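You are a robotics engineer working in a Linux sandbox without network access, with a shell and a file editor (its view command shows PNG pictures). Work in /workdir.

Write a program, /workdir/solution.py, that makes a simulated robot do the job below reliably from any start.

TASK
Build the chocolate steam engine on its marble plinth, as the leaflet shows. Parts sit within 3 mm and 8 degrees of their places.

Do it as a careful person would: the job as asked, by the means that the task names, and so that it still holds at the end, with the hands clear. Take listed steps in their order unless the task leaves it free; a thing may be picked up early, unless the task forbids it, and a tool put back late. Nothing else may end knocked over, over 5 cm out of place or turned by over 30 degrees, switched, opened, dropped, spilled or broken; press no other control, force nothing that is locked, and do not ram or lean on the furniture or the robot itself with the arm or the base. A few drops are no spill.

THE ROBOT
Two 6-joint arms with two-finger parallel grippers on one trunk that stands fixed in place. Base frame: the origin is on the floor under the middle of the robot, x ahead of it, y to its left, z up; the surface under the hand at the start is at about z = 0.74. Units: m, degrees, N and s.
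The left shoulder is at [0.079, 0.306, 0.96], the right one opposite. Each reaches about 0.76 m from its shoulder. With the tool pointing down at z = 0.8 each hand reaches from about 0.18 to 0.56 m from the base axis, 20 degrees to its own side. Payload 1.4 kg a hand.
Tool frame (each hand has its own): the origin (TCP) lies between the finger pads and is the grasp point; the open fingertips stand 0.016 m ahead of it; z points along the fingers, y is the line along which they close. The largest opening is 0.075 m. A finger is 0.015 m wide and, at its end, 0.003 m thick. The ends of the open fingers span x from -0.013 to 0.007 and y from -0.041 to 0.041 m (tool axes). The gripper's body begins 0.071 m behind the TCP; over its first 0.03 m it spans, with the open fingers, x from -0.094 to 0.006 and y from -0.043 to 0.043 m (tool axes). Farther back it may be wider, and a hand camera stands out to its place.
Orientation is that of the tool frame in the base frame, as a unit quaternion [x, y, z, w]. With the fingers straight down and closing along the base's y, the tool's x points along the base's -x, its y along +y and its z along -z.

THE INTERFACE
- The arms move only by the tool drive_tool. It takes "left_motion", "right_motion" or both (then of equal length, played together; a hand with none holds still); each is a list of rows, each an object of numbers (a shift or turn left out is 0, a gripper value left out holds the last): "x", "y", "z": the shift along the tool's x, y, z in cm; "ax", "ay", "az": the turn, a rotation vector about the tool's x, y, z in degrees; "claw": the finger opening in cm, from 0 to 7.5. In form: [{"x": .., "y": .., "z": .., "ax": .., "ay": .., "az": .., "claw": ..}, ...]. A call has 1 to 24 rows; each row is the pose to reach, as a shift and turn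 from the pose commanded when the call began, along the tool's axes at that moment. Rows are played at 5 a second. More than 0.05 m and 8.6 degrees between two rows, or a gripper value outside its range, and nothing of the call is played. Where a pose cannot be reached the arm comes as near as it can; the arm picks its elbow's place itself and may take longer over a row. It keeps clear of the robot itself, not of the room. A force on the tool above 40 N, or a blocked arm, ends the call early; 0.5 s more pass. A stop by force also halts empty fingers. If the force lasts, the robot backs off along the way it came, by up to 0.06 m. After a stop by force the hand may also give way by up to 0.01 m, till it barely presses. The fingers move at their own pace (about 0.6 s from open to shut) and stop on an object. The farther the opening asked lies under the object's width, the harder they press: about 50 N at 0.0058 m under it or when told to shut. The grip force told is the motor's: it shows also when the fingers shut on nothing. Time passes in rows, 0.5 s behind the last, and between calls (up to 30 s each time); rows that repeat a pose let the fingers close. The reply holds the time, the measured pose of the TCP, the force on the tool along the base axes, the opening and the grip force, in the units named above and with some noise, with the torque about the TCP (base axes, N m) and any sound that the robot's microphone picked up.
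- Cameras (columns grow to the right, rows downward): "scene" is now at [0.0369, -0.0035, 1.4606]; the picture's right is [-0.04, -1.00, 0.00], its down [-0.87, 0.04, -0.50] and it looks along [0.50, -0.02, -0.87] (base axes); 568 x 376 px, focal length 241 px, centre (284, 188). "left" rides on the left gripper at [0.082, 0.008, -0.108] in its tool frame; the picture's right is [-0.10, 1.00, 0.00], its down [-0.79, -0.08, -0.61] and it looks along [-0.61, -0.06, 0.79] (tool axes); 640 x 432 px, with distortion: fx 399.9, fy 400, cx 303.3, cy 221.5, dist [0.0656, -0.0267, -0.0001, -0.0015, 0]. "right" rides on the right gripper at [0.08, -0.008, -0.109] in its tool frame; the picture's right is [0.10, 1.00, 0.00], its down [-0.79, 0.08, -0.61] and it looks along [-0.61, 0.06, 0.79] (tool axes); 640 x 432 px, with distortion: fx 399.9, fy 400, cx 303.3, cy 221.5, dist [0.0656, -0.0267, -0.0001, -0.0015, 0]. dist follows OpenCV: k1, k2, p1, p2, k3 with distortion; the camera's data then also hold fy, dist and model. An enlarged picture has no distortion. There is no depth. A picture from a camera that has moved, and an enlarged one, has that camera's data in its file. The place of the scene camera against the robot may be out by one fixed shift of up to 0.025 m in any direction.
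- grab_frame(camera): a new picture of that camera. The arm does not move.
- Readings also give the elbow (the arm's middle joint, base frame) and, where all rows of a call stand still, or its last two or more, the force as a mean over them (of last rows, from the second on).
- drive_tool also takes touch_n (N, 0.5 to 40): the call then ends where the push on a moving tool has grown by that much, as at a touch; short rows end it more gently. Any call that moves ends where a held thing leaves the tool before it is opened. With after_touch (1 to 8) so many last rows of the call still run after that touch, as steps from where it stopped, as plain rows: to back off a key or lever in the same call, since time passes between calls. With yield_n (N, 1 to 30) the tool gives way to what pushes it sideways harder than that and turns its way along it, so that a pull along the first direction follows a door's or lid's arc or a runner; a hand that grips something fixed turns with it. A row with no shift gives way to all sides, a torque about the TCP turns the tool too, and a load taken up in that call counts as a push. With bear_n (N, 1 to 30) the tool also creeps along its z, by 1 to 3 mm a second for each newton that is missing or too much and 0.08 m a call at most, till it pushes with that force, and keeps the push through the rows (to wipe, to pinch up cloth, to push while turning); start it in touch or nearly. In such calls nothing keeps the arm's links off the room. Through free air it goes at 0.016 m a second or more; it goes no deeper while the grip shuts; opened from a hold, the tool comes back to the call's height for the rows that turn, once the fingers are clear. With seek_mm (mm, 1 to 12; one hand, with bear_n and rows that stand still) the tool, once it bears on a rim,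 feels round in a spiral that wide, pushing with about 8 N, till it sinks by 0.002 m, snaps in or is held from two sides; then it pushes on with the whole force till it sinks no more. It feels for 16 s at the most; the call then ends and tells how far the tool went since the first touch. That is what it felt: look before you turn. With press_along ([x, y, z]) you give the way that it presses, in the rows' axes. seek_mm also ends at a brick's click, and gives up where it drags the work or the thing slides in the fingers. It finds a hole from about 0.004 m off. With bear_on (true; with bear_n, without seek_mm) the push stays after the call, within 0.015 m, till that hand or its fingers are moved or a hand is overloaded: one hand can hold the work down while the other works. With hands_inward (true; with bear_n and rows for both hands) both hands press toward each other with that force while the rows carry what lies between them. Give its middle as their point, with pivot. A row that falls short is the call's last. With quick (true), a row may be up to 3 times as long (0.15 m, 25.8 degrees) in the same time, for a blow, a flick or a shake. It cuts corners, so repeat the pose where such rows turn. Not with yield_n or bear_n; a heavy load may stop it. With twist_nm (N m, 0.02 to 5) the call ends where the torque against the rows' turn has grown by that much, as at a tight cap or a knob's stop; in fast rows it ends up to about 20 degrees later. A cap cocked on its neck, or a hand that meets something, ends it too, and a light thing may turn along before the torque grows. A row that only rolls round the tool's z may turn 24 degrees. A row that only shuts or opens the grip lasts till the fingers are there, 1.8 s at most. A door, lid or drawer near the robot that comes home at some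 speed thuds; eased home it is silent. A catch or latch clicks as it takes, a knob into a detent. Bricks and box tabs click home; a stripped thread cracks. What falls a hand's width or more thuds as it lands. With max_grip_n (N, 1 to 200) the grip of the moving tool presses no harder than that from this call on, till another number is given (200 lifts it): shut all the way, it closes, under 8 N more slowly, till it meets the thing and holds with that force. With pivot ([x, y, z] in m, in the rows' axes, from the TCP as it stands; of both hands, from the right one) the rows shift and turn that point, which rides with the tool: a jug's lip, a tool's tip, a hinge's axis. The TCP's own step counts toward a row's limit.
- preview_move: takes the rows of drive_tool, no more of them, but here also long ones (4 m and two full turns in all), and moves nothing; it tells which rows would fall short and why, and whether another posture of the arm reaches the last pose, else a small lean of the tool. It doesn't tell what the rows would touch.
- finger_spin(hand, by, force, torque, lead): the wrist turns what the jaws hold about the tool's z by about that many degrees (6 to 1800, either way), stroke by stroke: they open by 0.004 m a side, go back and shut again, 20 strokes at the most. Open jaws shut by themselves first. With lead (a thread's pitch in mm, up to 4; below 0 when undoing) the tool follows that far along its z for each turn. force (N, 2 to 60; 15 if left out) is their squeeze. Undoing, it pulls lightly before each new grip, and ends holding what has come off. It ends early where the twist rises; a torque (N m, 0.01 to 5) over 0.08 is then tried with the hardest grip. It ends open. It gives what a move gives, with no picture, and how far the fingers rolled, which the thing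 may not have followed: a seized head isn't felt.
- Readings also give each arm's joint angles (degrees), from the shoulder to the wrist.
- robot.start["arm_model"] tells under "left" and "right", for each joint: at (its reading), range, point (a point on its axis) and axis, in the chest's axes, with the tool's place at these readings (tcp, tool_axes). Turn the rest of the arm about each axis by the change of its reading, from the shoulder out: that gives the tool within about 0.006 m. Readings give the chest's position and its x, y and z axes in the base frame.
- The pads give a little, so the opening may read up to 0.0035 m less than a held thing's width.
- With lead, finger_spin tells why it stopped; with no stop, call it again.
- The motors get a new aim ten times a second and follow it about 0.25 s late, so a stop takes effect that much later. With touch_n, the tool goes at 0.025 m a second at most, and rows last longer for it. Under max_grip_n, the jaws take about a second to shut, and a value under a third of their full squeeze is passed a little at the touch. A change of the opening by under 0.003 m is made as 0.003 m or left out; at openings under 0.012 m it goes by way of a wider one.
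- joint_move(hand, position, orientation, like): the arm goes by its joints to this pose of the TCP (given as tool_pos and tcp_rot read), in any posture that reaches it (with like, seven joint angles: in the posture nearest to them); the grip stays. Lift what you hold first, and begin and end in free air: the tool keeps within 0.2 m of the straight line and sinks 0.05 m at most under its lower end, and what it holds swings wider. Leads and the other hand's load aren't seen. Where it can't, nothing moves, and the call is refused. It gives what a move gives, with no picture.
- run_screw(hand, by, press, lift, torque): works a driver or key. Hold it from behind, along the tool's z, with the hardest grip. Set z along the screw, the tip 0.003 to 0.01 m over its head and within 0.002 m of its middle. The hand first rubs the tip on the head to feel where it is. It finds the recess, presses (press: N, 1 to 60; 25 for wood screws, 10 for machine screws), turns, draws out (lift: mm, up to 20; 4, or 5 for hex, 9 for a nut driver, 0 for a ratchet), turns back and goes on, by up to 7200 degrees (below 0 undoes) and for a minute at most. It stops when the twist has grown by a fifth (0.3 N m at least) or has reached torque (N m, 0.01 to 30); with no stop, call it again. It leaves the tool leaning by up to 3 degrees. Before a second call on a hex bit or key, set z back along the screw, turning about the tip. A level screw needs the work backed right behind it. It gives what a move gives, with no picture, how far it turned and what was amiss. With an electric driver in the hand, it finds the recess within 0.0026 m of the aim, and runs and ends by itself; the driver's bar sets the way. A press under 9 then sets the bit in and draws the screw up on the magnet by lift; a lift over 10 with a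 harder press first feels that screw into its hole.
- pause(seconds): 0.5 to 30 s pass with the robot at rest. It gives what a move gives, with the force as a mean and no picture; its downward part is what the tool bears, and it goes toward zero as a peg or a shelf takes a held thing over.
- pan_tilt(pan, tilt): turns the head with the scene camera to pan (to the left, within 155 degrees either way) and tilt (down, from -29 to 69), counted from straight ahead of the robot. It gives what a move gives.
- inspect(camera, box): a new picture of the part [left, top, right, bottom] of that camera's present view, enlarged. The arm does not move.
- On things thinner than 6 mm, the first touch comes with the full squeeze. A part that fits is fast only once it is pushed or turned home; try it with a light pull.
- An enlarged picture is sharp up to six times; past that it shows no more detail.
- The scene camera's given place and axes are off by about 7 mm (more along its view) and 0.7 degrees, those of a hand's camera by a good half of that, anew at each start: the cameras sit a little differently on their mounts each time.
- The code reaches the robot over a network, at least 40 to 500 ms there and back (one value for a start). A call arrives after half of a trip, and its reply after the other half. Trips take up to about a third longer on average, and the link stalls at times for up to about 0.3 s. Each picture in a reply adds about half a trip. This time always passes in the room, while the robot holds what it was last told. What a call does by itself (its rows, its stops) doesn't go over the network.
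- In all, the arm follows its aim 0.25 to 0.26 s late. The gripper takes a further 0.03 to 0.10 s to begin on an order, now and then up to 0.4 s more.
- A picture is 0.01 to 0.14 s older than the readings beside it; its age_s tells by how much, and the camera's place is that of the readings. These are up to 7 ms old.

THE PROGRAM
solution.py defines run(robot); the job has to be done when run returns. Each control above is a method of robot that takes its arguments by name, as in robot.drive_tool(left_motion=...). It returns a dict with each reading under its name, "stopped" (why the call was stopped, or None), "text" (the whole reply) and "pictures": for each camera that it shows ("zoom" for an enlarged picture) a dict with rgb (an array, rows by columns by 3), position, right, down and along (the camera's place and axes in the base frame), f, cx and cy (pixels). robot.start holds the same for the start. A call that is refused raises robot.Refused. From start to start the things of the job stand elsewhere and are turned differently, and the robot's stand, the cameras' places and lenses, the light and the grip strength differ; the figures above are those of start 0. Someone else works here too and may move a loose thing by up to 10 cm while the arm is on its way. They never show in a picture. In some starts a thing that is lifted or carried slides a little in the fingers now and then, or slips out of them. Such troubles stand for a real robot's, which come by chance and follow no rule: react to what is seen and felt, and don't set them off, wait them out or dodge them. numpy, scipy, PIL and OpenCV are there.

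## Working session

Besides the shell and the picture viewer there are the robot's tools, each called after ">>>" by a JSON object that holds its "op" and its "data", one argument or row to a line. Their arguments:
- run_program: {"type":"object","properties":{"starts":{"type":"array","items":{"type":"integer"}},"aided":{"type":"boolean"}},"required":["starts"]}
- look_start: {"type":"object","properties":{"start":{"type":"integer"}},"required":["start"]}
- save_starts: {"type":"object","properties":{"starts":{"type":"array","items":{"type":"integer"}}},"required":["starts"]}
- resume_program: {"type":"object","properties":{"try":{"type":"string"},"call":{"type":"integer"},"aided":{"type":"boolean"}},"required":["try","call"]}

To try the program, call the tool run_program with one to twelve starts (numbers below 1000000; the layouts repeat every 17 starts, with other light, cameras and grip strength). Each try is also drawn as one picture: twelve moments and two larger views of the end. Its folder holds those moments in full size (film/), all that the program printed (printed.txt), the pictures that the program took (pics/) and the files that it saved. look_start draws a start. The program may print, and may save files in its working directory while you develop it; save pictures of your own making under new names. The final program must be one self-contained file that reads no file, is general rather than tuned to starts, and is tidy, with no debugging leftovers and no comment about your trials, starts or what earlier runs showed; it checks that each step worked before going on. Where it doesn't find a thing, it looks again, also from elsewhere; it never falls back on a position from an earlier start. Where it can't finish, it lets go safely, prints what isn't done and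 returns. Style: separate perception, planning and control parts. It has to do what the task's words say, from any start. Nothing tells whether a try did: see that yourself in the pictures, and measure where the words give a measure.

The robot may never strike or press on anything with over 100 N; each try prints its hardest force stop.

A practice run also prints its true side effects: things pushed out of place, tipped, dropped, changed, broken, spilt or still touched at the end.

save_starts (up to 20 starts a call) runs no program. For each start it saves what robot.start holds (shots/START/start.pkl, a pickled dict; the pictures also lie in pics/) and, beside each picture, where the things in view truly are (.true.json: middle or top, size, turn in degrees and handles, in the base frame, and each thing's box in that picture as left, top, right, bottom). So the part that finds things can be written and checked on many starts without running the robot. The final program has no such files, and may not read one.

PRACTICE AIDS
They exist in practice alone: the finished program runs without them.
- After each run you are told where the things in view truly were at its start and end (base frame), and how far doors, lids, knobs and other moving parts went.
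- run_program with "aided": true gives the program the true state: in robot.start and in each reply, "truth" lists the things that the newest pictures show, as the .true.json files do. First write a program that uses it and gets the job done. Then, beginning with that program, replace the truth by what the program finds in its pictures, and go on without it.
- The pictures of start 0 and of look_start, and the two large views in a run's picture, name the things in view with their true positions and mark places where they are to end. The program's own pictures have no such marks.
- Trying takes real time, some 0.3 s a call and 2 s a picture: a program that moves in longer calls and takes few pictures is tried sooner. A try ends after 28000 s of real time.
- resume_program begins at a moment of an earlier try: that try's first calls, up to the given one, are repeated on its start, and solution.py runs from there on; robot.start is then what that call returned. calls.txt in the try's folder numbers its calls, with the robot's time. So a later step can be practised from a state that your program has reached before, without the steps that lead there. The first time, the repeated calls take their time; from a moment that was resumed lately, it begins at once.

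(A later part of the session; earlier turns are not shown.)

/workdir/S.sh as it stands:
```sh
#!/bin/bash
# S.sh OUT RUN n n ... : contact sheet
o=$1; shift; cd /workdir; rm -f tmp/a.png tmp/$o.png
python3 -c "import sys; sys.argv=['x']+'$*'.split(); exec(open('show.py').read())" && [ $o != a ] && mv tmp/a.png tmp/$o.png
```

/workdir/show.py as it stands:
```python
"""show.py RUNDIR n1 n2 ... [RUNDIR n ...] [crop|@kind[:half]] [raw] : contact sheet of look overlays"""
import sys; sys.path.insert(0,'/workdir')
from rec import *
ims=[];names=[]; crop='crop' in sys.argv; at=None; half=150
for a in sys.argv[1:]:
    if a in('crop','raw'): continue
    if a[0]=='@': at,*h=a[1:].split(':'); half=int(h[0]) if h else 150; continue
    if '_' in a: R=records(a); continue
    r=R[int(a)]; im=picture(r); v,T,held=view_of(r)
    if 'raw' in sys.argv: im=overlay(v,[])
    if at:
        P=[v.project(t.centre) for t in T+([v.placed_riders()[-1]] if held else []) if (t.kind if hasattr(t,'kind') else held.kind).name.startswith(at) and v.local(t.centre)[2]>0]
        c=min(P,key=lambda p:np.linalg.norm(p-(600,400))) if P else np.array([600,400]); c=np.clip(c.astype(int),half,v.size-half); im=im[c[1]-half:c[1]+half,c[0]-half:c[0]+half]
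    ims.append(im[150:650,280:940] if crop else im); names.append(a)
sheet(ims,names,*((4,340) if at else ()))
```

```bash
cd /workdir; grep -H -A12 "STRAIGHTEN" runs/0[56]*/log.txt | grep -E "STRAIGHTEN|SLIDE|SEATED|TROUBLE" | cut -c1-150 | head -120
```

```text
runs/059_start111/log.txt:[ 886] STRAIGHTEN truffle [-2.5 1.6 0.] 2.9
runs/059_start111/log.txt-[ 894] SLIDE truffle left cost 5.9 w20+10 (479,195,852) 0v yaw-128
runs/059_start111/log.txt:[ 926] STRAIGHTENED truffle [0.3 0.1 -0.] 1.8
runs/059_start111/log.txt:[1275] STRAIGHTEN bunker [-1.2 2.1 -0.] 2.4
runs/059_start111/log.txt-[1285] SLIDE bunker left cost 10.2 w53+10 (492,183,843) 0v yaw-173
runs/059_start111/log.txt:[1312] STRAIGHTENED bunker [-0.3 0.7 -0.] 0.8
runs/059_start111/log.txt-[1329] TROUBLE the truffle is out of reach
runs/059_start112/log.txt:[ 878] STRAIGHTEN truffle [2.7 -0.8 0.] 2.8
runs/059_start112/log.txt-[ 887] SLIDE truffle right cost 7.3 w20+10 (462,-41,851) 5v yaw102
runs/059_start112/log.txt:[ 928] STRAIGHTENED truffle [1.7 -0.2 0.] 1.9
runs/059_start112/log.txt:[ 984] STRAIGHTEN truffle [2.5 -2.2 0.] 3.3
runs/059_start112/log.txt-[ 993] SLIDE truffle left cost 13.2 w20+10 (455,-42,850) 25v yaw27
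runs/059_start112/log.txt:[1034] STRAIGHTENED truffle [-0.1 1.1 -0.] 1.1
runs/059_start113/log.txt:[ 794] STRAIGHTEN truffle [2.5 0.8 0.] 2.7
runs/059_start113/log.txt-[ 805] SLIDE truffle left cost 8.0 w20+10 (367,72,852) 5v yaw103
runs/059_start113/log.txt:[ 837] STRAIGHTENED truffle [0.7 -0. 0.] 1.1
runs/059_start115/log.txt:[ 643] STRAIGHTEN steam dome [2.4 0.6 -0.] 2.4
runs/059_start115/log.txt-[ 652] SLIDE steam dome right cost 2.1 w23+10 (357,57,879) 10v yaw131
runs/059_start115/log.txt:[ 677] STRAIGHTENED steam dome [1.2 -0.5 -0.] 1.3
runs/059_start115/log.txt:[ 885] STRAIGHTEN truffle [2.8 0.1 -0.] 2.8
runs/059_start115/log.txt-[ 894] SLIDE truffle left cost 8.4 w20+10 (472,64,852) 5v yaw-139
runs/059_start115/log.txt:[ 927] STRAIGHTENED truffle [1.8 0.1 -0.] 1.8
runs/059_start116/log.txt:[ 866] STRAIGHTEN truffle [2.4 -1.6 0.] 2.8
runs/059_start116/log.txt-[ 875] SLIDE truffle left cost 8.9 w20+10 (480,64,852) 5v yaw45
runs/059_start116/log.txt:[ 913] STRAIGHTENED truffle [-0.9 -0.4 -0.] 1.0
runs/059_start117/log.txt:[ 775] STRAIGHTEN truffle [2.6 -1.4 0.] 3.0
runs/059_start117/log.txt-[ 784] SLIDE truffle right cost 11.5 w20+5 (537,-137,851) 5v yaw86
runs/059_start117/log.txt:[ 819] STRAIGHTENED truffle [1.9 1. -0.] 2.2
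runs/059_start117/log.txt:[ 819] STRAIGHTEN steam dome [1.3 -2. 0.] 2.4
runs/059_start117/log.txt-[ 829] SLIDE steam dome right cost 4.7 w23+10 (530,-24,877) 35v yaw-108
runs/059_start117/log.txt:[ 852] STRAIGHTENED steam dome [0.2 -0.8 0.] 1.0
runs/060_start120/log.txt:[ 787] STRAIGHTEN truffle [-2.5 1. 0.] 2.7
runs/060_start120/log.txt-[ 795] SLIDE truffle left cost 9.0 w20+10 (430,108,851) 5v yaw133
runs/060_start120/log.txt:[ 835] STRAIGHTENED truffle [-0.3 -0.7 0.] 0.8
runs/060_start121/log.txt:[ 535] STRAIGHTEN lamp [0.7 2.8 0.] 2.9
runs/060_start121/log.txt-[ 545] SLIDE lamp right cost 3.5 w16+10 (490,7,832) 15v yaw106
runs/060_start121/log.txt:[ 573] STRAIGHTENED lamp [1. 1.5 0.] 1.8
runs/060_start121/log.txt:[1039] STRAIGHTEN truffle [-0.4 -3.1 -0.] 3.2
runs/060_start121/log.txt-[1047] SLIDE truffle left cost 6.3 w20+10 (474,182,852) 1v yaw-89
runs/060_start121/log.txt:[1081] STRAIGHTENED truffle [0.6 -1.1 -0.] 1.3
runs/060_start121/log.txt:[2510] STRAIGHTEN boiler [1.5 2. 0.] 2.5
runs/060_start121/log.txt-[2520] SLIDE boiler right cost 7.3 w42+10 (488,37,844) 30v yaw-88
runs/060_start121/log.txt:[2562] STRAIGHTENED boiler [0.5 1. 0.] 1.1
runs/060_start123/log.txt:[ 975] STRAIGHTEN truffle [2.7 1.1 -0.] 2.9
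runs/060_start123/log.txt-[ 983] SLIDE truffle None
runs/060_start123/log.txt:[ 983] STRAIGHTENED truffle [2.2 1.1 -0.] 2.4
runs/060_start123/log.txt:[1091] STRAIGHTEN truffle [2.2 1.9 -0.] 2.9
runs/060_start123/log.txt-[1100] SLIDE truffle None
runs/060_start123/log.txt:[1100] STRAIGHTENED truffle [2.1 1.9 -0.] 2.9
runs/060_start123/log.txt:[1175] STRAIGHTEN truffle [2. 2.5 -0.] 3.2
runs/060_start123/log.txt-[1184] SLIDE truffle None
runs/060_start123/log.txt:[1184] STRAIGHTENED truffle [2.2 2.2 -0.] 3.1
runs/064_start128/log.txt:[ 976] STRAIGHTEN truffle [-1.7 1.8 -0.] 2.5
runs/064_start128/log.txt-[ 986] SLIDE truffle left cost 8.7 w20+10 (474,184,851) 10v yaw-129
runs/064_start128/log.txt:[1198] STRAIGHTEN truffle [2.1 1.3 -0.] 2.5
runs/064_start128/log.txt-[1207] SLIDE truffle left cost 5.3 w20+10 (478,182,852) 0v yaw-159
runs/064_start128/log.txt-[1219] TROUBLE the left arm doesn't get where it should
runs/064_start130/log.txt:[ 828] STRAIGHTEN truffle [-2.1 1.2 -0.] 2.5
runs/064_start130/log.txt-[ 837] SLIDE truffle left cost 12.4 w20+10 (350,83,851) 20v yaw14
runs/064_start130/log.txt:[ 879] STRAIGHTENED truffle [-0.1 0.4 -0.] 0.8
runs/064_start131/log.txt:[ 848] STRAIGHTEN roof [1.1 2. -0.] 2.3
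runs/064_start131/log.txt-[ 856] SLIDE roof left cost 3.3 w48+10 (373,106,886) 0v yaw174
runs/064_start131/log.txt:[ 882] STRAIGHTENED roof [-0.5 -0.1 -0.] 1.1
runs/064_start135/log.txt:[ 698] STRAIGHTEN funnel [-0.2 2.6 0.] 2.7
runs/064_start135/log.txt-[ 709] SLIDE funnel left cost 2.1 w26+10 (577,21,893) 35v yaw150
runs/064_start135/log.txt:[ 735] STRAIGHTENED funnel [-0.3 1.3 0.] 1.3
runs/064_start135/log.txt:[ 972] STRAIGHTEN truffle [-1.8 0.4 -0.] 3.0
runs/064_start135/log.txt-[ 983] SLIDE truffle left cost 9.3 w20+5 (445,77,851) 15v yaw30
runs/064_start135/log.txt:[1018] STRAIGHTENED truffle [-0.3 0.2 -0.] 1.6
```

```bash
cd /workdir; ls runs/064_start131 | grep -v state | head -20; ls runs/064_start131 | wc -l; cat exp/dbg.py | head -150; grep -n "STEPS" -A14 src/40_catalogue.py | tail -40
```

```text
calls.txt
film
film.png
log.txt
look001.jpg
look002.jpg
look003.jpg
look004.jpg
look005.jpg
look006.jpg
look007.jpg
look008.jpg
look009.jpg
look010.jpg
look011.jpg
look012.jpg
look013.jpg
look014.jpg
look015.jpg
look016.jpg
205
# ---- development add-on: logging and overlays
import time, pickle, traceback
_T0=time.process_time(); _LOG=open('log.txt','w'); _REC=open('looks.pkl','wb'); _N=[0]; _B=[None]; _CALLS=[0]
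np.set_printoptions(precision=1,suppress=True,linewidth=200)
_U=np.r_[[1e3]*3,[1/DEG]*3]
def log(*a):
    print(f'[{_CALLS[0]:4d}]',*[' '.join(str(x).split()).replace('[ ','[').replace(' ]',']') for x in a],file=_LOG,flush=True)
def dump_things(things): return [(t.kind.name,t.pose,SEATS.index(t.seat) if t.seat else None,t.spread) for t in things]
def dump_held(a): return a.held and (a.held.kind.name,a.held.pose,a.held_gap)
def dump_state(b): return dict(things=dump_things(b.scene.things),arms={s:(a.model.state.copy(),a.model.covariance.copy(),a.model.mount,a.model.last_q,a.tint,a.q,a.gap,dump_held(a)) for s,a in b.arms.items()},head=b.watcher.head.camera and b.watcher.head.camera.pose,failures=list(b.failures),active=b.active and b.active.side)
def wrap(cls,name):
    def deco(f):
        old=getattr(cls,name); setattr(cls,name,lambda *a,**k:f(old,*a,**k))
    return deco
def record(view,**k):
    _N[0]+=1; cv2.imwrite(f'look{_N[0]:03d}.jpg',np.clip(view.raw+.5,0,255).astype(np.uint8)[...,::-1],[cv2.IMWRITE_JPEG_QUALITY,96,cv2.IMWRITE_JPEG_SAMPLING_FACTOR,cv2.IMWRITE_JPEG_SAMPLING_FACTOR_444])
    pickle.dump(dict(n=_N[0],f=view.f,centre=view.middle+.5,tint=view.table_colour[:2],prior=view.prior,camera=view.camera.pose,things=dump_things(_B[0].scene.things),**k),_REC); _REC.flush()
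@wrap(View,'__init__')
def _(old,self,rgb,*a): old(self,rgb,*a); self.raw=rgb; self.prior=(self.camera.pose,self.camera.spread)
@wrap(Builder,'__init__')
def _(old,self,robot): old(self,robot); _B[0]=self
@wrap(Rig,'call')
def _(old,self,control,**k):
    _CALLS[0]+=1; g0={s:self.readings[s+'_finger_gap'] for s in SIDES}; r=old(self,control,**k)
    for s in SIDES:
        if _B[0] and _B[0].arms[s].held and abs(self.readings[s+'_finger_gap']-g0[s])>.35*MM: log('GAPCHANGE',control,round(g0[s]*1e3,1),round(self.readings[s+'_finger_gap']*1e3,1),self.readings[s+'_grasp_force'])
    if r.get('stopped') or 'as far as' in r.get('text',''): log('STOP',r.get('stopped'),[l for l in r['text'].split('\n') if 'as far' in l])
    for l in r.get('text','').split('\n'):
        if 'sound' in l.lower() or 'heard' in l.lower(): log('SOUND',l)
    return r
@wrap(Trouble,'__init__')
def _(old,self,*a): old(self,*a); a and log('TROUBLE',*a)
_lh=locate_held; _lb=locate_body; _H=[None]
def locate_body(*a,**k): r=_lb(*a,**k); _H[0]=(round(r[0],2),r[1]); return r
@wrap(Watcher,'look')
def _(old,self,arm,*a,**k):
    before=arm.tool; g=dump_held(arm); T=dump_things(self.scene.things); view,fit=old(self,arm,*a,**k)
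    record(view,before=T,held0=g,held=dump_held(arm),gap=arm.gap,mount=arm.model.mount,side=arm.side,q=arm.q)
    d=pose_step(inv(before)@arm.tool)*_U
    s=' '.join(f'{t.kind.name[:4]}:{fit.support(t)[0]:.2f}/{fit.support(t)[1]}' for t in fit.edges if fit.support(t)[1]>25 and fit.support(t)[0]<.55) if fit else 'NO FIT'
    h=f'held {_H[0][0]:.2f}/{_H[0][1]} {pose_step(arm.held.pose@inv(g[1]))*_U}' if arm.held and g else ''
    log(f' look{_N[0]} d={np.linalg.norm(d[:3]):.1f}mm {np.linalg.norm(d[3:]):.1f}deg sup {fit.overall_support(fit.edges)[0] if fit else 0:.2f}',s,h); return view,fit
@wrap(Head,'view')
def _(old,self): v=old(self); self.last=v; return v
@wrap(Watcher,'survey')
def _(old,self,*a):
    old(self,*a); record(self.head.last); log(f'SURVEY{_N[0]} missing',[k.name for k in self.scene.missing(FIXTURES+PARTS)])
@wrap(Watcher,'measure_hand')
def _(old,self,arm): r=old(self,arm); log('mount',r,pose_step(inv(nominal_mount(arm.side))@arm.model.mount)*_U); return r
def _F(a): return np.array(a._read("ft_force")).round()
@wrap(Arm,'settle')
def _(old,self,goal,across,up,point=PAD,*a,**k):
    n=_CALLS[0]; m0=self.miss(goal,point); r=old(self,goal,across,up,point,*a,**k); m=self.miss(goal,point)
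    if _CALLS[0]>n: log(f'settle {r} n={_CALLS[0]-n} to {m[0]*1e3} {m[1]/DEG:.1f}')
    return r
@wrap(Arm,'travel')
def _(old,self,goal,*a,**k):
    old(self,goal,*a,**k); m=self.miss(self.model.tool(goal)); log(f'travel {self.side[0]} q={(goal/DEG).round().astype(int)} miss {m[0]*1e3} {m[1]/DEG:.1f}')
def tstr(T):
    ax=T[:3,2]; return f'({T[0,3]*1e3:.0f},{T[1,3]*1e3:.0f},{T[2,3]*1e3:.0f}) {np.arccos(np.clip(abs(ax[2]),0,1))/DEG:.0f}{"v" if ax[2]<0 else "^"} yaw{np.arctan2(T[1,0],T[0,0])/DEG:.0f}'
@wrap(TransferPlanner,'plan')
def _(old,self,in_hand=None):
    t0=time.process_time(); p=old(self,in_hand)
    log(f'PLAN {self.kind.name} {"in hand" if in_hand else tstr(self.thing.pose)} ->',p and f'{p.side[0]} cost {p.cost:.1f}/{p.taking_cost:.0f} w{p.grasp.width*1e3:.0f} {"seat%d"%SEATS.index(p.seat) if p.seat else "table"} {tstr(p.goal@p.grasp.tool)}'+('' if in_hand else f' from {tstr(p.taking(self.thing))}'),f'{time.process_time()-t0:.0f}s'); return p
@wrap(Arm,'close')
def _(old,self,*a): T=self.tool; r=old(self,*a); log(f'CLOSE gap {self.gap*1e3:.1f} F {self._read("grasp_force")} moved {pose_step(inv(T)@self.tool)[:3]*1e3}'); return r
@wrap(Arm,'line')
def _(old,self,goal,*a,**k):
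    old(self,goal,*a,**k); m=self.miss(goal); log(f'line miss {m[0]*1e3} {m[1]/DEG:.1f} F={_F(self)}')
@wrap(Arm,'bear')
def _(old,self,load):
    T=self.tool; old(self,load)
    if load<0 or pose_gap(T,self.tool)[0]>1*MM: log(f'PRESS {load} went {(self.tool-T)[:3,3]*1e3} F={_F(self)}')
@wrap(Scene,'relocate_engine')
def _(old,self,v): r=old(self,v); log(f'ENGINE moved {r*1e3:.1f}'); return r
@wrap(Scene,'forget_unseen')
def _(old,self,v): T=list(self.things); old(self,v); log('FORGOT',[t.kind.name for t in T if t not in self.things])
@wrap(Watcher,'identify')
def _(old,self,arm,t):
    T=t.pose; n=_N[0]; old(self,arm,t); o,a=t.kind.misfit(t.pose,T); log(f'identified {t.kind.name} {o*1e3} {a/DEG:.1f} views {_N[0]-n}')
@wrap(Builder,'lower')
def _(old,self,arm,goal,entry):
    r=old(self,arm,goal,entry); o,a=arm.held.kind.misfit(arm.tool@arm.held.pose,goal()); log(f'LOWERED {r} {self.scene.first(PLINTH).pose[:3,:3].T@o*1e3} {a/DEG:.1f}'); return r
_js=judge_seating
def judge_seating(view,scene,t,seat):
    r=_js(view,scene,t,seat); place=scene.seat_pose(seat)
    if r[0]<1: log('  verdict',t.kind.name,r[0],_H[0],r[1] is not None and _B[0].scene.first(PLINTH).pose[:3,:3].T@t.kind.misfit(r[1],place)[0]*1e3,r[1] is not None and round(t.kind.misfit(r[1],place)[1]/DEG))
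    return r
@wrap(Builder,'straighten')
def _(old,self,t):
    P=self.scene.first(PLINTH).pose[:3,:3].T; log('STRAIGHTEN',t.kind.name,P@self.scene.drift(t)*1e3,round(self.scene.aside(t)*1e3,1)); old(self,t); log('STRAIGHTENED',t.kind.name,P@self.scene.drift(t)*1e3,round(self.scene.aside(t)*1e3,1))
@wrap(TransferPlanner,'plan_slide')
def _(old,self,*a): p=old(self,*a); log('SLIDE',self.kind.name,p and f'{p.side} cost {p.cost:.1f} w{p.grasp.width*1e3:.0f} {tstr(p.taking(self.thing))}'); return p
@wrap(Watcher,'sits')
def _(old,self,arm,t,seat,*a):
    try: return old(self,arm,t,seat,*a)
    finally: o,a=t.kind.misfit(t.pose,self.scene.seat_pose(seat)); log(f'SEATED {t.seat is not None} {t.kind.name} {self.scene.first(PLINTH).pose[:3,:3].T@o*1e3} {a/DEG:.1f}')
@wrap(Watcher,'inspect_engine')
def _(old,self,arm): log('INSPECT'); old(self,arm)
@wrap(Builder,'advance')
def _(old,self):
    pickle.dump(dump_state(self),open(f'state{_CALLS[0]:04d}.pkl','wb')); old(self)
_bs=better_site
def better_site(scene,models):
    t0=time.process_time(); p=_bs(scene,models); P=scene.first(PLINTH).pose
    log('SITE',p and f'{p.side} cost {p.cost:.1f} w{p.grasp.width*1e3:.0f} {(p.goal-P)[:2,3]*1e3} {pose_step(inv(P)@p.goal)[5]/DEG:.0f}',f'{time.process_time()-t0:.0f}s'); return p
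_ds=dragging_stroke
def dragging_stroke(model,thing,others):
    r=_ds(model,thing,others); log('STROKE',thing.kind.name,tstr(thing.pose),f'r {np.linalg.norm((thing.centre-ARM_BASE[model.side]-model.state[model.SHIFT])[:2])*1e3:.0f}',r and f'{tstr(r[0])} tip {(apply(r[0],FINGERTIP)-thing.centre)*1e3} q {model.joints(r[0])[0]/DEG} pull {r[1]*1e3}'); return r
_wd=way_down
def way_down(tool,balls,obstacles,lowest):
    r=_wd(tool,balls,obstacles,lowest)
    if r[1]>lowest+7*MM: log('NARROW',r[0]*1e3,round(r[1]*1e3),round(lowest*1e3))
    return r
@wrap(Watcher,'look_at_engine')
def _(old,self,arm,f):
    r=old(self,arm,f)
    if r[1]<100: log('  engine edges',r[1])
    return r
_run=run
def run(robot):
    try: _run(robot)
    except BaseException: traceback.print_exc(); log('CRASH',traceback.format_exc())
    sc=_B[0].scene; log('DRIFTS',*[f'{t.kind.name[:3]} {sc.aside(t)*1e3:.1f}' for t in filter(None,map(sc.occupant,SEATS))])
    log('END open',[s.kind.name for s in SEATS if not _B[0].scene.occupant(s)],f'cpu {time.process_time()-_T0:.0f}')
def _guard(old,self,*a):
    try: return old(self,*a)
    except Trouble: raise
    except Exception: log('CRASH',traceback.format_exc()); raise
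wrap(Builder,'advance')(_guard); wrap(Builder,'recover')(_guard)
@wrap(Scene,'fence')
def _(old,self,v): old(self,v); log('FENCE',[np.abs(b.corners[:,1]).min().round(2) for b in self.bounds[1:]])
@wrap(TransferPlanner,'plan_shift')
def _(old,self,*a): p=old(self,*a); log('SLIDE',self.kind.name,p and f'{p.side} cost {p.cost:.1f} w{p.grasp.width*1e3:.0f}+{p.grasp.spare*1e3:.0f} {tstr(p.taking(self.thing))}'); return p
@wrap(Arm,'open')
def _(old,self,o): T=self.tool; old(self,o); log(f'OPEN {o*1e3:.1f} gap {self.gap*1e3:.1f} moved {(self.tool-T)[:3,3]*1e3}')
@wrap(Arm,'close')
def _(old,self,f,*a): f<5 and log(f'FROM gap {self.gap*1e3:.1f}'); return old(self,f,*a)
@wrap(Watcher,'look_into')
def _(old,self,arm,seat,s): r=old(self,arm,seat,s); log('LOOKINTO',seat.kind.name,r); return r
# ---- comparison with the truth, in aided runs only (never fed back)
_KEY={'plinth':'plinth','wheelset':'wheelset','footplate':'footplate','boiler':'boiler','funnel':'funnel','steam dome':'steam dome','sand dome':'sand dome','cab':'chocolate cab','roof':'roof','bunker':'bunker','truffle':'truffle','lamp':'lamp'}
def _truth():
    t=_B[0].watcher.head.rig.readings.get('truth'); return (t['things'] if isinstance(t,dict) else t) or []
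def _true(kind,near): 
    c=[t for t in _truth() if _KEY[kind.name] in t['name']]; return min(c,key=lambda t:np.linalg.norm(np.array(t['centre'])-near),default=None)
def true_offset(seat,believed):
    sc=_B[0].scene; car=sc.first(seat.carrier); a=_true(car.kind,car.centre)
    if not a: return ''
    off=np.array(a['centre'])-car.centre; want=apply(sc.seat_pose(seat),seat.kind.shape.centre); b=_true(seat.kind,believed+off)
225:STEPS = [[Seat(WHEELSET, PLINTH, (x, 0, 42), 20, tight=(0, 1, 0)) for x in AXLES],
226-         [Seat(FOOTPLATE, PLINTH, (-4.1, 0, 61), 8)],
227-         [Seat(BOILER, FOOTPLATE, (-29.85, 0, 8.9), 6.5)],
228-         [Seat(BUNKER, FOOTPLATE, (83.1, 0, 8.9), 6.5), Seat(CAB, FOOTPLATE, (43, 0, 8.9), 6.5)],
229-         [Seat(LAMP, FOOTPLATE, (-89.6, 0, 8.9), 9.1, (4, 7))]
230-         + [Seat(kind, BOILER, (x, 0, 48), 9, (5,)) for kind, x in zip((FUNNEL, STEAM_DOME, SAND_DOME), BOILER_PEGS)],
231-         [Seat(TRUFFLE, BUNKER, (0, 12.3 * s, 13), 11, (3, 6, 9, 12, 15), (3, 1.2, 0.3), steep=0.8) for s in BOTH],
232-         [Seat(ROOF, CAB, (0, 0, 50.2), 6)]]
233:SEATS = [seat for step in STEPS for seat in step]
234-FIXTURES = [PLINTH, LEAFLET, BOARD, BOARD]
235-PARTS = sorted((seat.kind for seat in SEATS), key=lambda kind: -kind.shape.radius)
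236-
237-
238-@dataclass(eq=False)
239-class Thing(Body):
240-    """A body of a known kind; seat is where it sits on the engine, if it does."""
241-    kind: Kind = None
242-    seat: Seat = None
243-
244-    def at(self, T, spread=None):
245-        return Thing(T, self.shape, spread, self.kind)
246-
247-
```

```bash
cd /workdir; awk -F'[][]' '$2+0>=400 && $2+0<=560' runs/064_start129/log.txt | cut -c1-150 | grep -vE "verdict" | head -120
```

```text
[ 401] look74 d=1.7mm 0.1deg sup 0.89  held 0.94/205 [0.1 0. -0. 0.1 -0.3 -0.1]
[ 401] LOWERED True [0.2 0.4 1.6] 0.3
[ 403] OPEN 50.1 gap 50.1 moved [-0.1 -0.2 0.]
[ 404] line miss [-0.1 -1.6 -2.] 0.5 F=[3. 1. 0.]
[ 407] look75 d=1.2mm 0.1deg sup 0.92  
[ 407] SEATED True bunker [0.4 0. 0.1] 0.4
[ 407] PLAN cab (806,-209,739) 1^ yaw150 -> r cost 24.1/15 w48 table (537,-487,798) 66v yaw150 from (783,-198,797) 70v yaw114 4s
[ 410] travel r q=[10 71 53 -13 -18 34] miss [-0.1 1.8 -0.8] 0.2
[ 413] look76 d=0.1mm 0.0deg sup 0.00 NO FIT 
[ 415] travel r q=[9 69 48 19 -1 -104] miss [0.8 -0. 1.5] 0.1
[ 418] look77 d=1.7mm 0.1deg sup 0.83  
[ 418] identified cab [-4.8 -3.2 -3.5] 1.1 views 2
[ 422] travel r q=[10 69 58 -17 -19 34] miss [1. -0.9 2.3] 0.2
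[ 425] look78 d=1.7mm 0.2deg sup 0.95  
[ 425] PLAN cab (801,-211,736) 0^ yaw152 -> r cost 20.2/12 w48 table (540,-488,796) 63v yaw150 from (779,-202,791) 68v yaw117 2s
[ 428] travel r q=[9 70 55 -12 -15 34] miss [-0.9 0. -1.] 0.3
[ 431] look79 d=0.9mm 0.1deg sup 0.92  
[ 432] line miss [0.3 1.7 2.8] 0.3 F=[-8. -1. 1.]
[ 433] settle True n=1 to [0.1 -1.4 -0.6] 0.2
[ 436] look80 d=1.0mm 0.1deg sup 0.97  
[ 437] line miss [-0.2 0.7 -0.] 0.2 F=[-2. -1. 0.]
[ 440] look81 d=1.1mm 0.1deg sup 0.96  
[ 445] settle True n=5 to [-0.3 0.6 -0.7] 0.3
[ 448] CLOSE gap 3.0 F 21.2 moved [-1.6 0.4 0.2]
[ 450] OPEN 70.5 gap 70.1 moved [-0.1 -0. 0.1]
[ 450] TROUBLE the fingers have not closed squarely on the cab
[ 451] line miss [0.6 0.3 2.] 0.2 F=[4. 0. 0.]
[ 452] travel r q=[-38 -30 90 80 0 0] miss [-0.7 0. -1.2] 0.3
[ 460] ENGINE moved 0.0
[ 460] FORGOT ['cab']
[ 460] SURVEY82 missing []
[ 460] PLAN cab (829,-158,740) 5^ yaw162 -> None 11s
[ 461] travel r q=[11 61 74 -15 0 -105] miss [-1. 0.5 -3.6] 0.4
[ 464] look83 d=0.1mm 0.0deg sup 0.00 NO FIT 
[ 464] identified cab [-9. -0.3 -2.7] 3.5 views 1
[ 464] PLAN cab (819,-160,737) 3^ yaw160 -> None 11s
[ 464] STROKE cab (819,-160,737) 3^ yaw160 r 782 (787,-169,800) 75v yaw100 tip [-17.9 -3.3 30.5] q [4.6 90.7 33.8 -19.8 5.3 87.7] pull [-28.7 -34.7 0.
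[ 466] travel r q=[5 84 40 -19 5 88] miss [-0.2 0.4 -1.] 0.2
[ 469] look84 d=0.9mm 0.1deg sup 0.91  
[ 470] line miss [-0.8 0.3 -1.2] 0.2 F=[-1. -0. 1.]
[ 473] look85 d=0.2mm 0.0deg sup 0.90  
[ 474] line miss [-1. 0.4 -0.9] 0.2 F=[-1. -1. 1.]
[ 475] PRESS -2.5 went [-0.6 -0.6 -2.9] F=[-1. -0. 2.]
[ 477] line miss [10. 1.1 33.2] 4.2 F=[2. -0. -2.]
[ 479] line miss [0. -0.4 2.6] 0.2 F=[2. 1. -1.]
[ 481] OPEN 75.0 gap 74.9 moved [0.5 -0.2 1.1]
[ 484] travel r q=[10 66 53 16 -1 -104] miss [0.3 0.3 -1.] 0.4
[ 487] look86 d=0.9mm 0.2deg sup 0.84  
[ 487] identified cab [38.7 27.4 -0.] 7.7 views 1
[ 487] PLAN cab (827,-167,737) 4^ yaw154 -> None 12s
[ 489] travel r q=[7 71 37 27 2 103] miss [0.4 -0.9 0.3] 0.2
[ 492] look87 d=0.2mm 0.0deg sup 0.00 NO FIT 
[ 492] identified cab [1.7 -0.2 0.1] 1.0 views 1
[ 492] PLAN cab (829,-167,737) 4^ yaw154 -> None 11s
[ 492] STROKE cab (829,-167,737) 4^ yaw154 r 792 (791,-177,800) 75v yaw100 tip [-25.7 -4.4 31.5] q [4. 91.9 31.2 -18.4 5.3 87.7] pull [-39.1 -22.3 0.]
[ 493] travel r q=[4 85 38 -18 5 88] miss [0.2 1.4 -0.4] 0.2
[ 496] look88 d=1.3mm 0.3deg sup 0.91  
[ 497] line miss [-1. -0.7 -1.6] 0.2 F=[-3. -1. 1.]
[ 500] look89 d=0.9mm 0.2deg sup 0.93  
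[ 501] line miss [-0.7 0.5 -0.3] 0.3 F=[-1. -0. 1.]
[ 502] PRESS -2.5 went [-1. -0.1 -2.9] F=[0. 0. 2.]
[ 504] line miss [10.8 1.5 32.5] 4.7 F=[1. 1. -1.]
[ 506] line miss [0.9 -0.5 2.3] 0.4 F=[0. -0. -1.]
[ 508] OPEN 75.0 gap 74.9 moved [-0.1 0.1 -0.2]
[ 510] travel r q=[11 66 52 17 -1 -104] miss [-0.1 0. 0.1] 0.2
[ 513] look90 d=0.4mm 0.2deg sup 0.84  
[ 513] identified cab [35.1 22.9 0.7] 5.5 views 1
[ 513] PLAN cab (826,-165,737) 3^ yaw154 -> None 11s
[ 515] travel r q=[7 69 40 25 2 103] miss [0.8 1. 2.5] 0.4
[ 518] look91 d=0.1mm 0.0deg sup 0.00 NO FIT 
[ 518] identified cab [1.4 -2.4 1.2] 0.8 views 1
[ 518] PLAN cab (828,-167,738) 3^ yaw154 -> None 11s
[ 518] STROKE cab (828,-167,738) 3^ yaw154 r 788 (791,-177,800) 75v yaw100 tip [-22.3 -3.8 29.5] q [4.1 92. 31.2 -18.4 5.3 87.7] pull [-39.1 -22.3 0.]
[ 519] travel r q=[4 85 38 -18 5 88] miss [-0.9 0.9 -2.] 0.5
[ 522] look92 d=1.2mm 0.2deg sup 0.90  
[ 523] line miss [-0.3 -1.8 -1.4] 0.3 F=[-8. -0. 3.]
[ 526] look93 d=1.5mm 0.2deg sup 0.92  
[ 527] line miss [-0.4 -0. -3.2] 0.2 F=[-2. 1. 2.]
[ 528] PRESS -2.5 went [-0.8 -0.2 -3.6] F=[-0. 0. 3.]
[ 530] line miss [10.2 1.8 31.6] 4.6 F=[2. 0. -1.]
[ 532] line miss [0.1 -0.7 -0.3] 0.2 F=[2. -0. -2.]
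[ 534] OPEN 75.0 gap 74.8 moved [0.3 -0.2 -0.5]
[ 536] travel r q=[15 74 37 27 -15 -90] miss [-0.1 1.2 1.] 0.3
[ 539] look94 d=3.1mm 0.6deg sup 0.88  
[ 539] identified cab [38.6 20.7 0.6] 0.6 views 1
[ 539] PLAN cab (827,-167,738) 3^ yaw154 -> None 11s
[ 541] travel r q=[7 69 40 26 2 103] miss [-0.4 0.1 -3.9] 0.3
[ 544] look95 d=0.4mm 0.0deg sup 0.00 NO FIT 
[ 544] identified cab [1.8 -0.3 -0.] 0.9 views 1
[ 544] PLAN cab (829,-168,738) 4^ yaw154 -> None 11s
[ 544] STROKE cab (829,-168,738) 4^ yaw154 r 789 (788,-178,798) 75v yaw100 tip [-25.5 -4.4 28.5] q [4. 90.7 34.3 -20.3 5.3 87.7] pull [-39.1 -22.3 0.]
[ 545] travel r q=[4 84 41 -20 5 88] miss [1.6 0.7 2.3] 0.1
[ 548] look96 d=0.8mm 0.2deg sup 0.90  
[ 549] line miss [-0.7 -0.4 -0.3] 0.2 F=[-2. -0. 1.]
[ 552] look97 d=0.8mm 0.1deg sup 0.90  
[ 553] line miss [0. -0.4 -1.7] 0.3 F=[-2. 0. 0.]
[ 554] PRESS -2.5 went [-0.5 -0.7 -1.6] F=[2. 0. 1.]
[ 556] line miss [10.8 1.4 34.] 4.6 F=[1. 1. -1.]
[ 558] line miss [1.3 0.6 3.7] 0.3 F=[-5. -0. 2.]
[ 560] OPEN 75.0 gap 74.8 moved [-0.7 0.2 0.]
```

```bash
cd /workdir; ./S.sh b 064_start129 77 79 80 81 83 85
```

```text
(no output)
```

View /workdir/tmp/b.png

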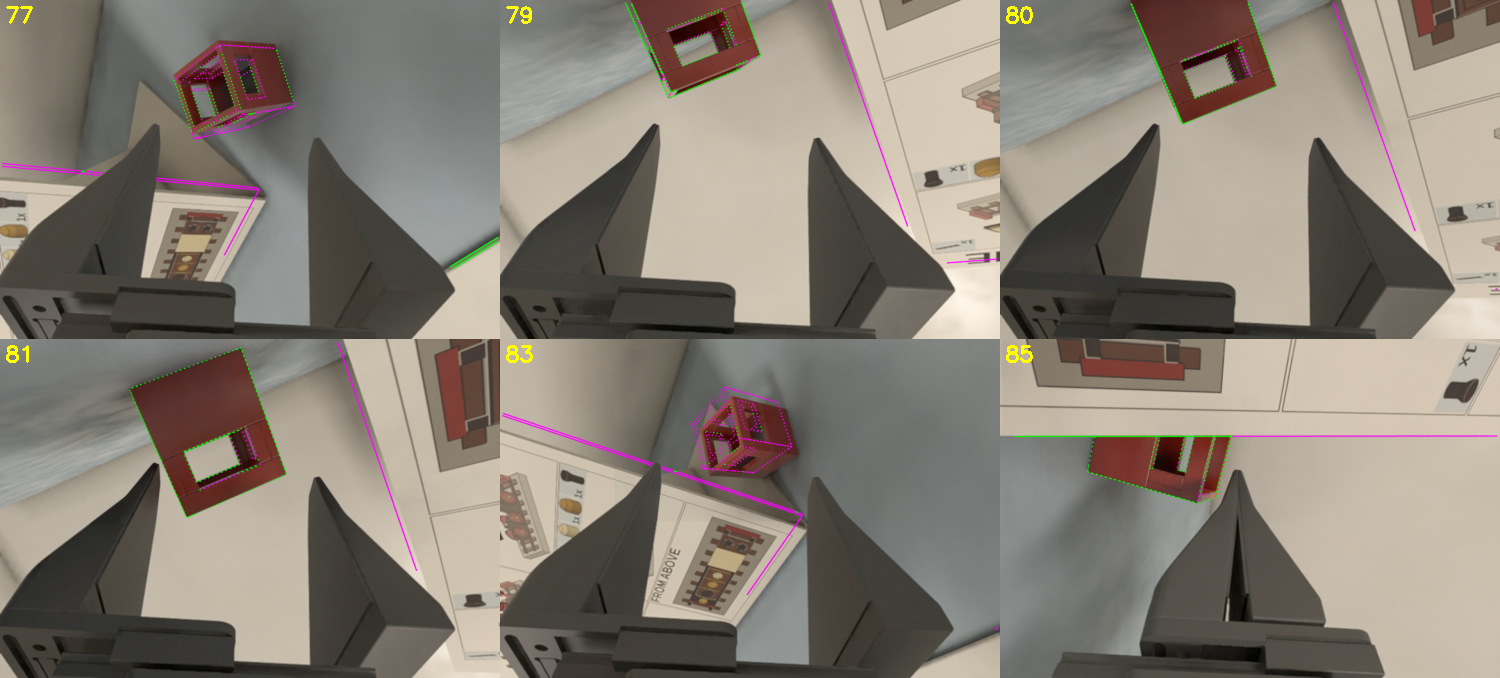

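```bash
cd /workdir; grep -n "def cab\|CAB = " -A16 src/40_catalogue.py | head -80; grep -n "FINGER" -B1 -A14 src/30_solids.py src/40_catalogue.py src/20_kinematics.py | grep -v "^--" | head -90; grep -hE "PLAN cab|CLOSE|STROKE|TROUBLE" runs/*start61/log.txt runs/*start112/log.txt runs/*start10/log.txt runs/*start44/log.txt 2>/dev/null | grep -A2 "PLAN cab (8\|PLAN cab (7" | cut -c1-160 | head -60
```

```text
65:def cab_shape():
66-    pieces = walls(42.2, 48.2, 3.75, (0, 29.9), RED) + walls(42.2, 48.2, 3.75, (47.3, 56), RED)
67-    for s, t in itertools.product(BOTH, BOTH):
68-        pieces += [block(mirrored(s, 17.35, 21.1), mirrored(t, 14.4, 24.1), (29.9, 47.3), RED),
69-                   block(mirrored(s, 12.4, 21.1), mirrored(t, 20.35, 24.1), (29.9, 47.3), RED)]
70-    return Shape(pieces)
71-
72-
73-def bunker_shape():
74-    return Shape(walls(32.1, 53.1, 3.25, (0, 24), MILK) + [block(span(0, 31), span(0, 52), (7, 13), MILK),
75-                                                             block(span(0, 31), span(0, 2.4), (13, 19.4), MILK)])
76-
77-
78-def roof_shape():
79-    arch = [(-27, 5.8), (27, 5.8), (27, 11), (15.3, 15.8), (0, 17.9), (-15.3, 15.8), (-27, 11)]
80-    return Shape([prism(arch, span(0, 48), 0, CREAM), block(span(0, 33), span(0, 38.8), (0, 5.8), CREAM)])
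81-
--
185:CAB = Kind("cab", cab_shape(), TWICE, [-Z, Z, X, Y], box_pinches(42.2, 48.2, [(10, 0.5), (26, 0), (50, 0.5)])
186-           + [((s * 11, 22.2, 52), t * Y, 3.8, 4) for s in BOTH for t in BOTH]
187-           + [((19.2, s * 14, 52), t * X, 3.8, 4) for s in BOTH for t in BOTH], 12, 0.3)
188-BUNKER = Kind("bunker", bunker_shape(), TWICE, [-Z, Z, X, Y], box_pinches(32.1, 53.1, [(12, 0), (18, 0.3)]), 12, 0.2)
189-ROOF = Kind("roof", roof_shape(), TWICE, [-Z, Z, X],
190-            [((0, y, z), X, 48, (y / 12) ** 2) for y, z in ((0, 12.5), (-12, 12), (12, 12), (-20, 11), (20, 11))]
191-            + [((x, 0, 9), Y, 54, 1 + (x / 14) ** 2) for x in (0, -18, 18)], 12, 0.25)
192-FUNNEL = round_kind("funnel", [[(0, 8.9), (22, 8.9)], [(22, 8.9), (31.5, 12.65), (37.1, 13.05)]], DARK,
193-                    [-Z, Z, (1, 0, -0.125)], [(33, 25.8, 0), (12, 17.8, 0)])
194-STEAM_DOME = round_kind("steam dome", [[(0, 11.5), (12.75, 11.5), (18.1, 9.5), (20.65, 6.3), (22, 1.8)]], GOLD,
195-                        [-Z, X], [(8, 23, 0), (11, 23, 1)], (110, 141, 165))
196-SAND_DOME = round_kind("sand dome", [[(0, 9), (13.1, 9), (17, 5.1)]], CREAM, [-Z, Z, X],
197-                       [(8, 18, 0), (11, 18, 1)], (135,))
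198-LAMP = round_kind("lamp", [[(0, 8), (15.8, 8), (21, 4.05)]], YELLOW, [-Z, Z, X], [(10, 16, 0), (13.5, 16, 0.7)], (127,),
199-                  size_doubt=0.7 * MM)
200-TRUFFLE = round_kind("truffle", [[(0, 8.3), (2, 9.9), (15.5, 9.9), (21, 7.6), (22.7, 5.5), (24, 2.4)]], DARK, [-Z, X],
201-                     [(12, 20, 0), (16, 20, 0.3)], (113, 141, 180), grip_n=1, size_doubt=0.6 * MM)
src/40_catalogue.py-248-# Sections of a finger across the tool's z: z, least and greatest x, inner and outer face from the pad
src/40_catalogue.py:249:FINGER = np.array([(16, -1, 4.4, 0, 2.9), (13, -6.9, 6, 0, 2.7), (0, -18.3, 6, 0, 5), (-10, -26.4, 6, 0.4, 6.7),
src/40_catalogue.py-250-                   (-16, -31.4, 6, 0.7, 8.4), (-22, -36.1, 6, 0.9, 11.1), (-35, -52.4, 6, 2.8, 16.5),
src/40_catalogue.py-251-                   (-46, -94, 6, 3, 26), (-62, -94, 6, 3.5, 28)])
src/40_catalogue.py-252-CAMERA_MOUNTS = {"left": ((80, 7.8, -108.5), (-0.098, 0.995, 0), (-0.609, -0.0595, 0.791)),
src/40_catalogue.py-253-                 "right": ((80, -7.8, -109.5), (0.098, 0.995, 0), (-0.609, 0.0595, 0.791))}
src/40_catalogue.py-254-
src/40_catalogue.py-255-
src/40_catalogue.py-256-def camera_pose(position, right, along):
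src/40_catalogue.py-257-    along = unit(along)
src/40_catalogue.py-258-    down = unit(np.cross(along, right))
src/40_catalogue.py-259-    return pose(np.stack([np.cross(down, along), down, along], 1), position)
src/40_catalogue.py-260-
src/40_catalogue.py-261-
src/40_catalogue.py-262-def nominal_mount(side):
src/40_catalogue.py-263-    position, right, along = CAMERA_MOUNTS[side]
src/40_catalogue.py-271-        rings = [rectangle((x0, x1), mirrored(s, gap / MM / 2 + inner, gap / MM / 2 + outer), z)
src/40_catalogue.py:272:                 for z, x0, x1, inner, outer in FINGER]
src/40_catalogue.py-273-        for k in range(len(rings) - 1):
src/40_catalogue.py-274-            (tips if k < 6 else roots).append(Piece(rings[k:k + 2], GREY))
src/40_catalogue.py-275-    return Shape(tips), Shape(roots)
src/40_catalogue.py-276-
src/40_catalogue.py-277-
src/40_catalogue.py-278-def hand_balls(gap):
src/40_catalogue.py-279-    """Balls (x, y, z, radius) that fill the hand at that opening (in m), with some spare away from the fingertips."""
src/40_catalogue.py-280-    balls = []
src/40_catalogue.py-281-    for z in (14.6, 12, 8, 4, 0, -5, -10, -16, -24, -35, -48):
src/40_catalogue.py:282:        x0, x1, inner, outer = [np.interp(-z, -FINGER[:, 0], column) for column in FINGER.T[1:]]
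src/40_catalogue.py-283-        radius = (outer - inner) / 2
src/40_catalogue.py-284-        for x in np.linspace(x0 + radius, x1 - radius, int((x1 - x0) / max(4.5, 1.6 * radius)) + 1):
src/40_catalogue.py-285-            balls += [(x, s * (gap / MM / 2 + inner + radius), z, radius) for s in BOTH]
src/40_catalogue.py-286-    half = max(34, gap / MM / 2 + 20)
src/40_catalogue.py-287-    balls += [(x, y, -73, 16) for x in np.linspace(-84, -5, 5) for y in np.linspace(-half, half, 6)]
src/40_catalogue.py-288-    balls += [(-44, 0, z, 34) for z in (-105, -130, -155)] + [(-44, 0, -185, 50)]
src/40_catalogue.py-289-    balls += [(x, 0, -122, 9) for x in (0, 18, 36, 54, 70)]
src/40_catalogue.py-290-    for side in SIDES:
src/40_catalogue.py-291-        corners = np.array(list(itertools.product(BOTH, BOTH, BOTH))) * 7 - 13 * Z
src/40_catalogue.py-292-        balls += [(*corner, 7) for corner in apply(nominal_mount(side), corners * MM) / MM]
src/40_catalogue.py-293-    return np.array(balls) * MM
src/40_catalogue.py-294-
src/40_catalogue.py-295-
src/40_catalogue.py-296-TRUNK = Body(np.eye(4), Shape([block((-300, 175), span(0, 850), (500, 900), GREY)]
[ 370] PLAN cab (815,-214,739) 1^ yaw149 -> r cost 24.3/15 w48 table (537,-487,798) 66v yaw150 from (792,-203,797) 70v yaw112 3s
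[ 374] PLAN cab (810,-217,740) 1^ yaw149 -> r cost 20.7/12 w48 table (537,-487,799) 63v yaw150 from (786,-206,798) 68v yaw114 2s
[ 395] CLOSE gap 3.1 F 12.3 moved [-1.5 -0.1 0.5]
[ 397] TROUBLE the fingers have not closed squarely on the cab
[ 407] PLAN cab (831,-167,740) 5^ yaw161 -> None 4s
[ 411] PLAN cab (824,-168,739) 2^ yaw159 -> None 4s
[ 411] STROKE cab (824,-168,739) 2^ yaw159 r 777 (799,-175,801) 75v yaw100 tip [-12. -2.1 29.5] q [4.5 91.6 32.3 -18.8 5.7 87.9] pull [-29.1 -34.3 0.]
[ 434] PLAN cab (819,-182,763) 90^ yaw122 -> r cost 15.1/4 w42 table (309,-317,800) 30v yaw-150 from (767,-212,786) 61v yaw-129 2s
[ 457] CLOSE gap 43.6 F 8.7 moved [-2.5 0. 0.6]
[ 462] PLAN cab in hand -> r cost 9.2/0 w45 table (311,-316,798) 30v yaw-142 1s
--
[ 407] PLAN cab (810,-219,740) 1^ yaw148 -> r cost 23.2/14 w48 table (537,-487,798) 66v yaw150 from (787,-208,798) 70v yaw112 4s
[ 436] CLOSE gap 3.2 F 10.8 moved [-0.4 -0.7 0.4]
[ 438] TROUBLE the fingers have not closed squarely on the cab
[ 448] PLAN cab (829,-168,740) 6^ yaw161 -> None 5s
[ 452] PLAN cab (820,-167,737) 3^ yaw159 -> None 5s
[ 452] STROKE cab (820,-167,737) 3^ yaw159 r 776 (794,-175,798) 75v yaw100 tip [-12.1 -2.1 29.5] q [4.8 91.3 32.9 -19.7 5.4 87.6] pull [-29.1 -34.4 0.]
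[ 474] PLAN cab (791,-201,736) 0^ yaw160 -> r cost 16.8/4 w48 table (537,-500,795) 66v yaw180 from (769,-194,792) 66v yaw161 2s
[ 491] CLOSE gap 49.3 F 9.7 moved [2.1 -0.5 -0.1]
[ 492] TROUBLE the cab has slipped out of the fingers
[ 503] PLAN cab (770,-198,740) 1^ yaw-2 -> r cost 11.8/2 w48 seat6 (476,-15,863) 57v yaw-93 from (750,-197,793) 58v yaw179 2s
[ 518] CLOSE gap 47.6 F 13.9 moved [2.4 0.5 -0.1]
[ 522] PLAN cab in hand -> r cost 7.8/0 w49 seat6 (476,-17,860) 57v yaw-93 1s
--
[ 377] PLAN cab (822,-236,739) 1^ yaw148 -> r cost 22.9/14 w48 table (567,-487,798) 66v yaw150 from (798,-224,797) 70v yaw112 5s
[ 395] CLOSE gap 0.0 F 0.1 moved [-6.6 4.6 -0.1]
[ 397] TROUBLE the fingers have not closed squarely on the cab
[ 407] PLAN cab (842,-213,740) 0^ yaw147 -> None 6s
[ 411] PLAN cab (839,-211,739) 0^ yaw147 -> None 6s
[ 411] STROKE cab (839,-211,739) 0^ yaw147 r 779 (812,-216,800) 75v yaw97 tip [-12.6 -1.4 29.5] q [3.3 92. 31.6 -18.6 3.8 88.2] pull [-44.7 -5.1 0.]
[ 436] PLAN cab (822,-195,761) 90v yaw-33 -> r cost 8.4/4 w48 seat6 (489,-32,870) 30v yaw87 from (768,-222,780) 60v yaw-152 1s
[ 453] CLOSE gap 47.8 F 11.6 moved [0. 0.8 0.3]
[ 457] PLAN cab in hand -> r cost 2.0/0 w49 seat6 (489,-32,869) 32v yaw88 0s
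```

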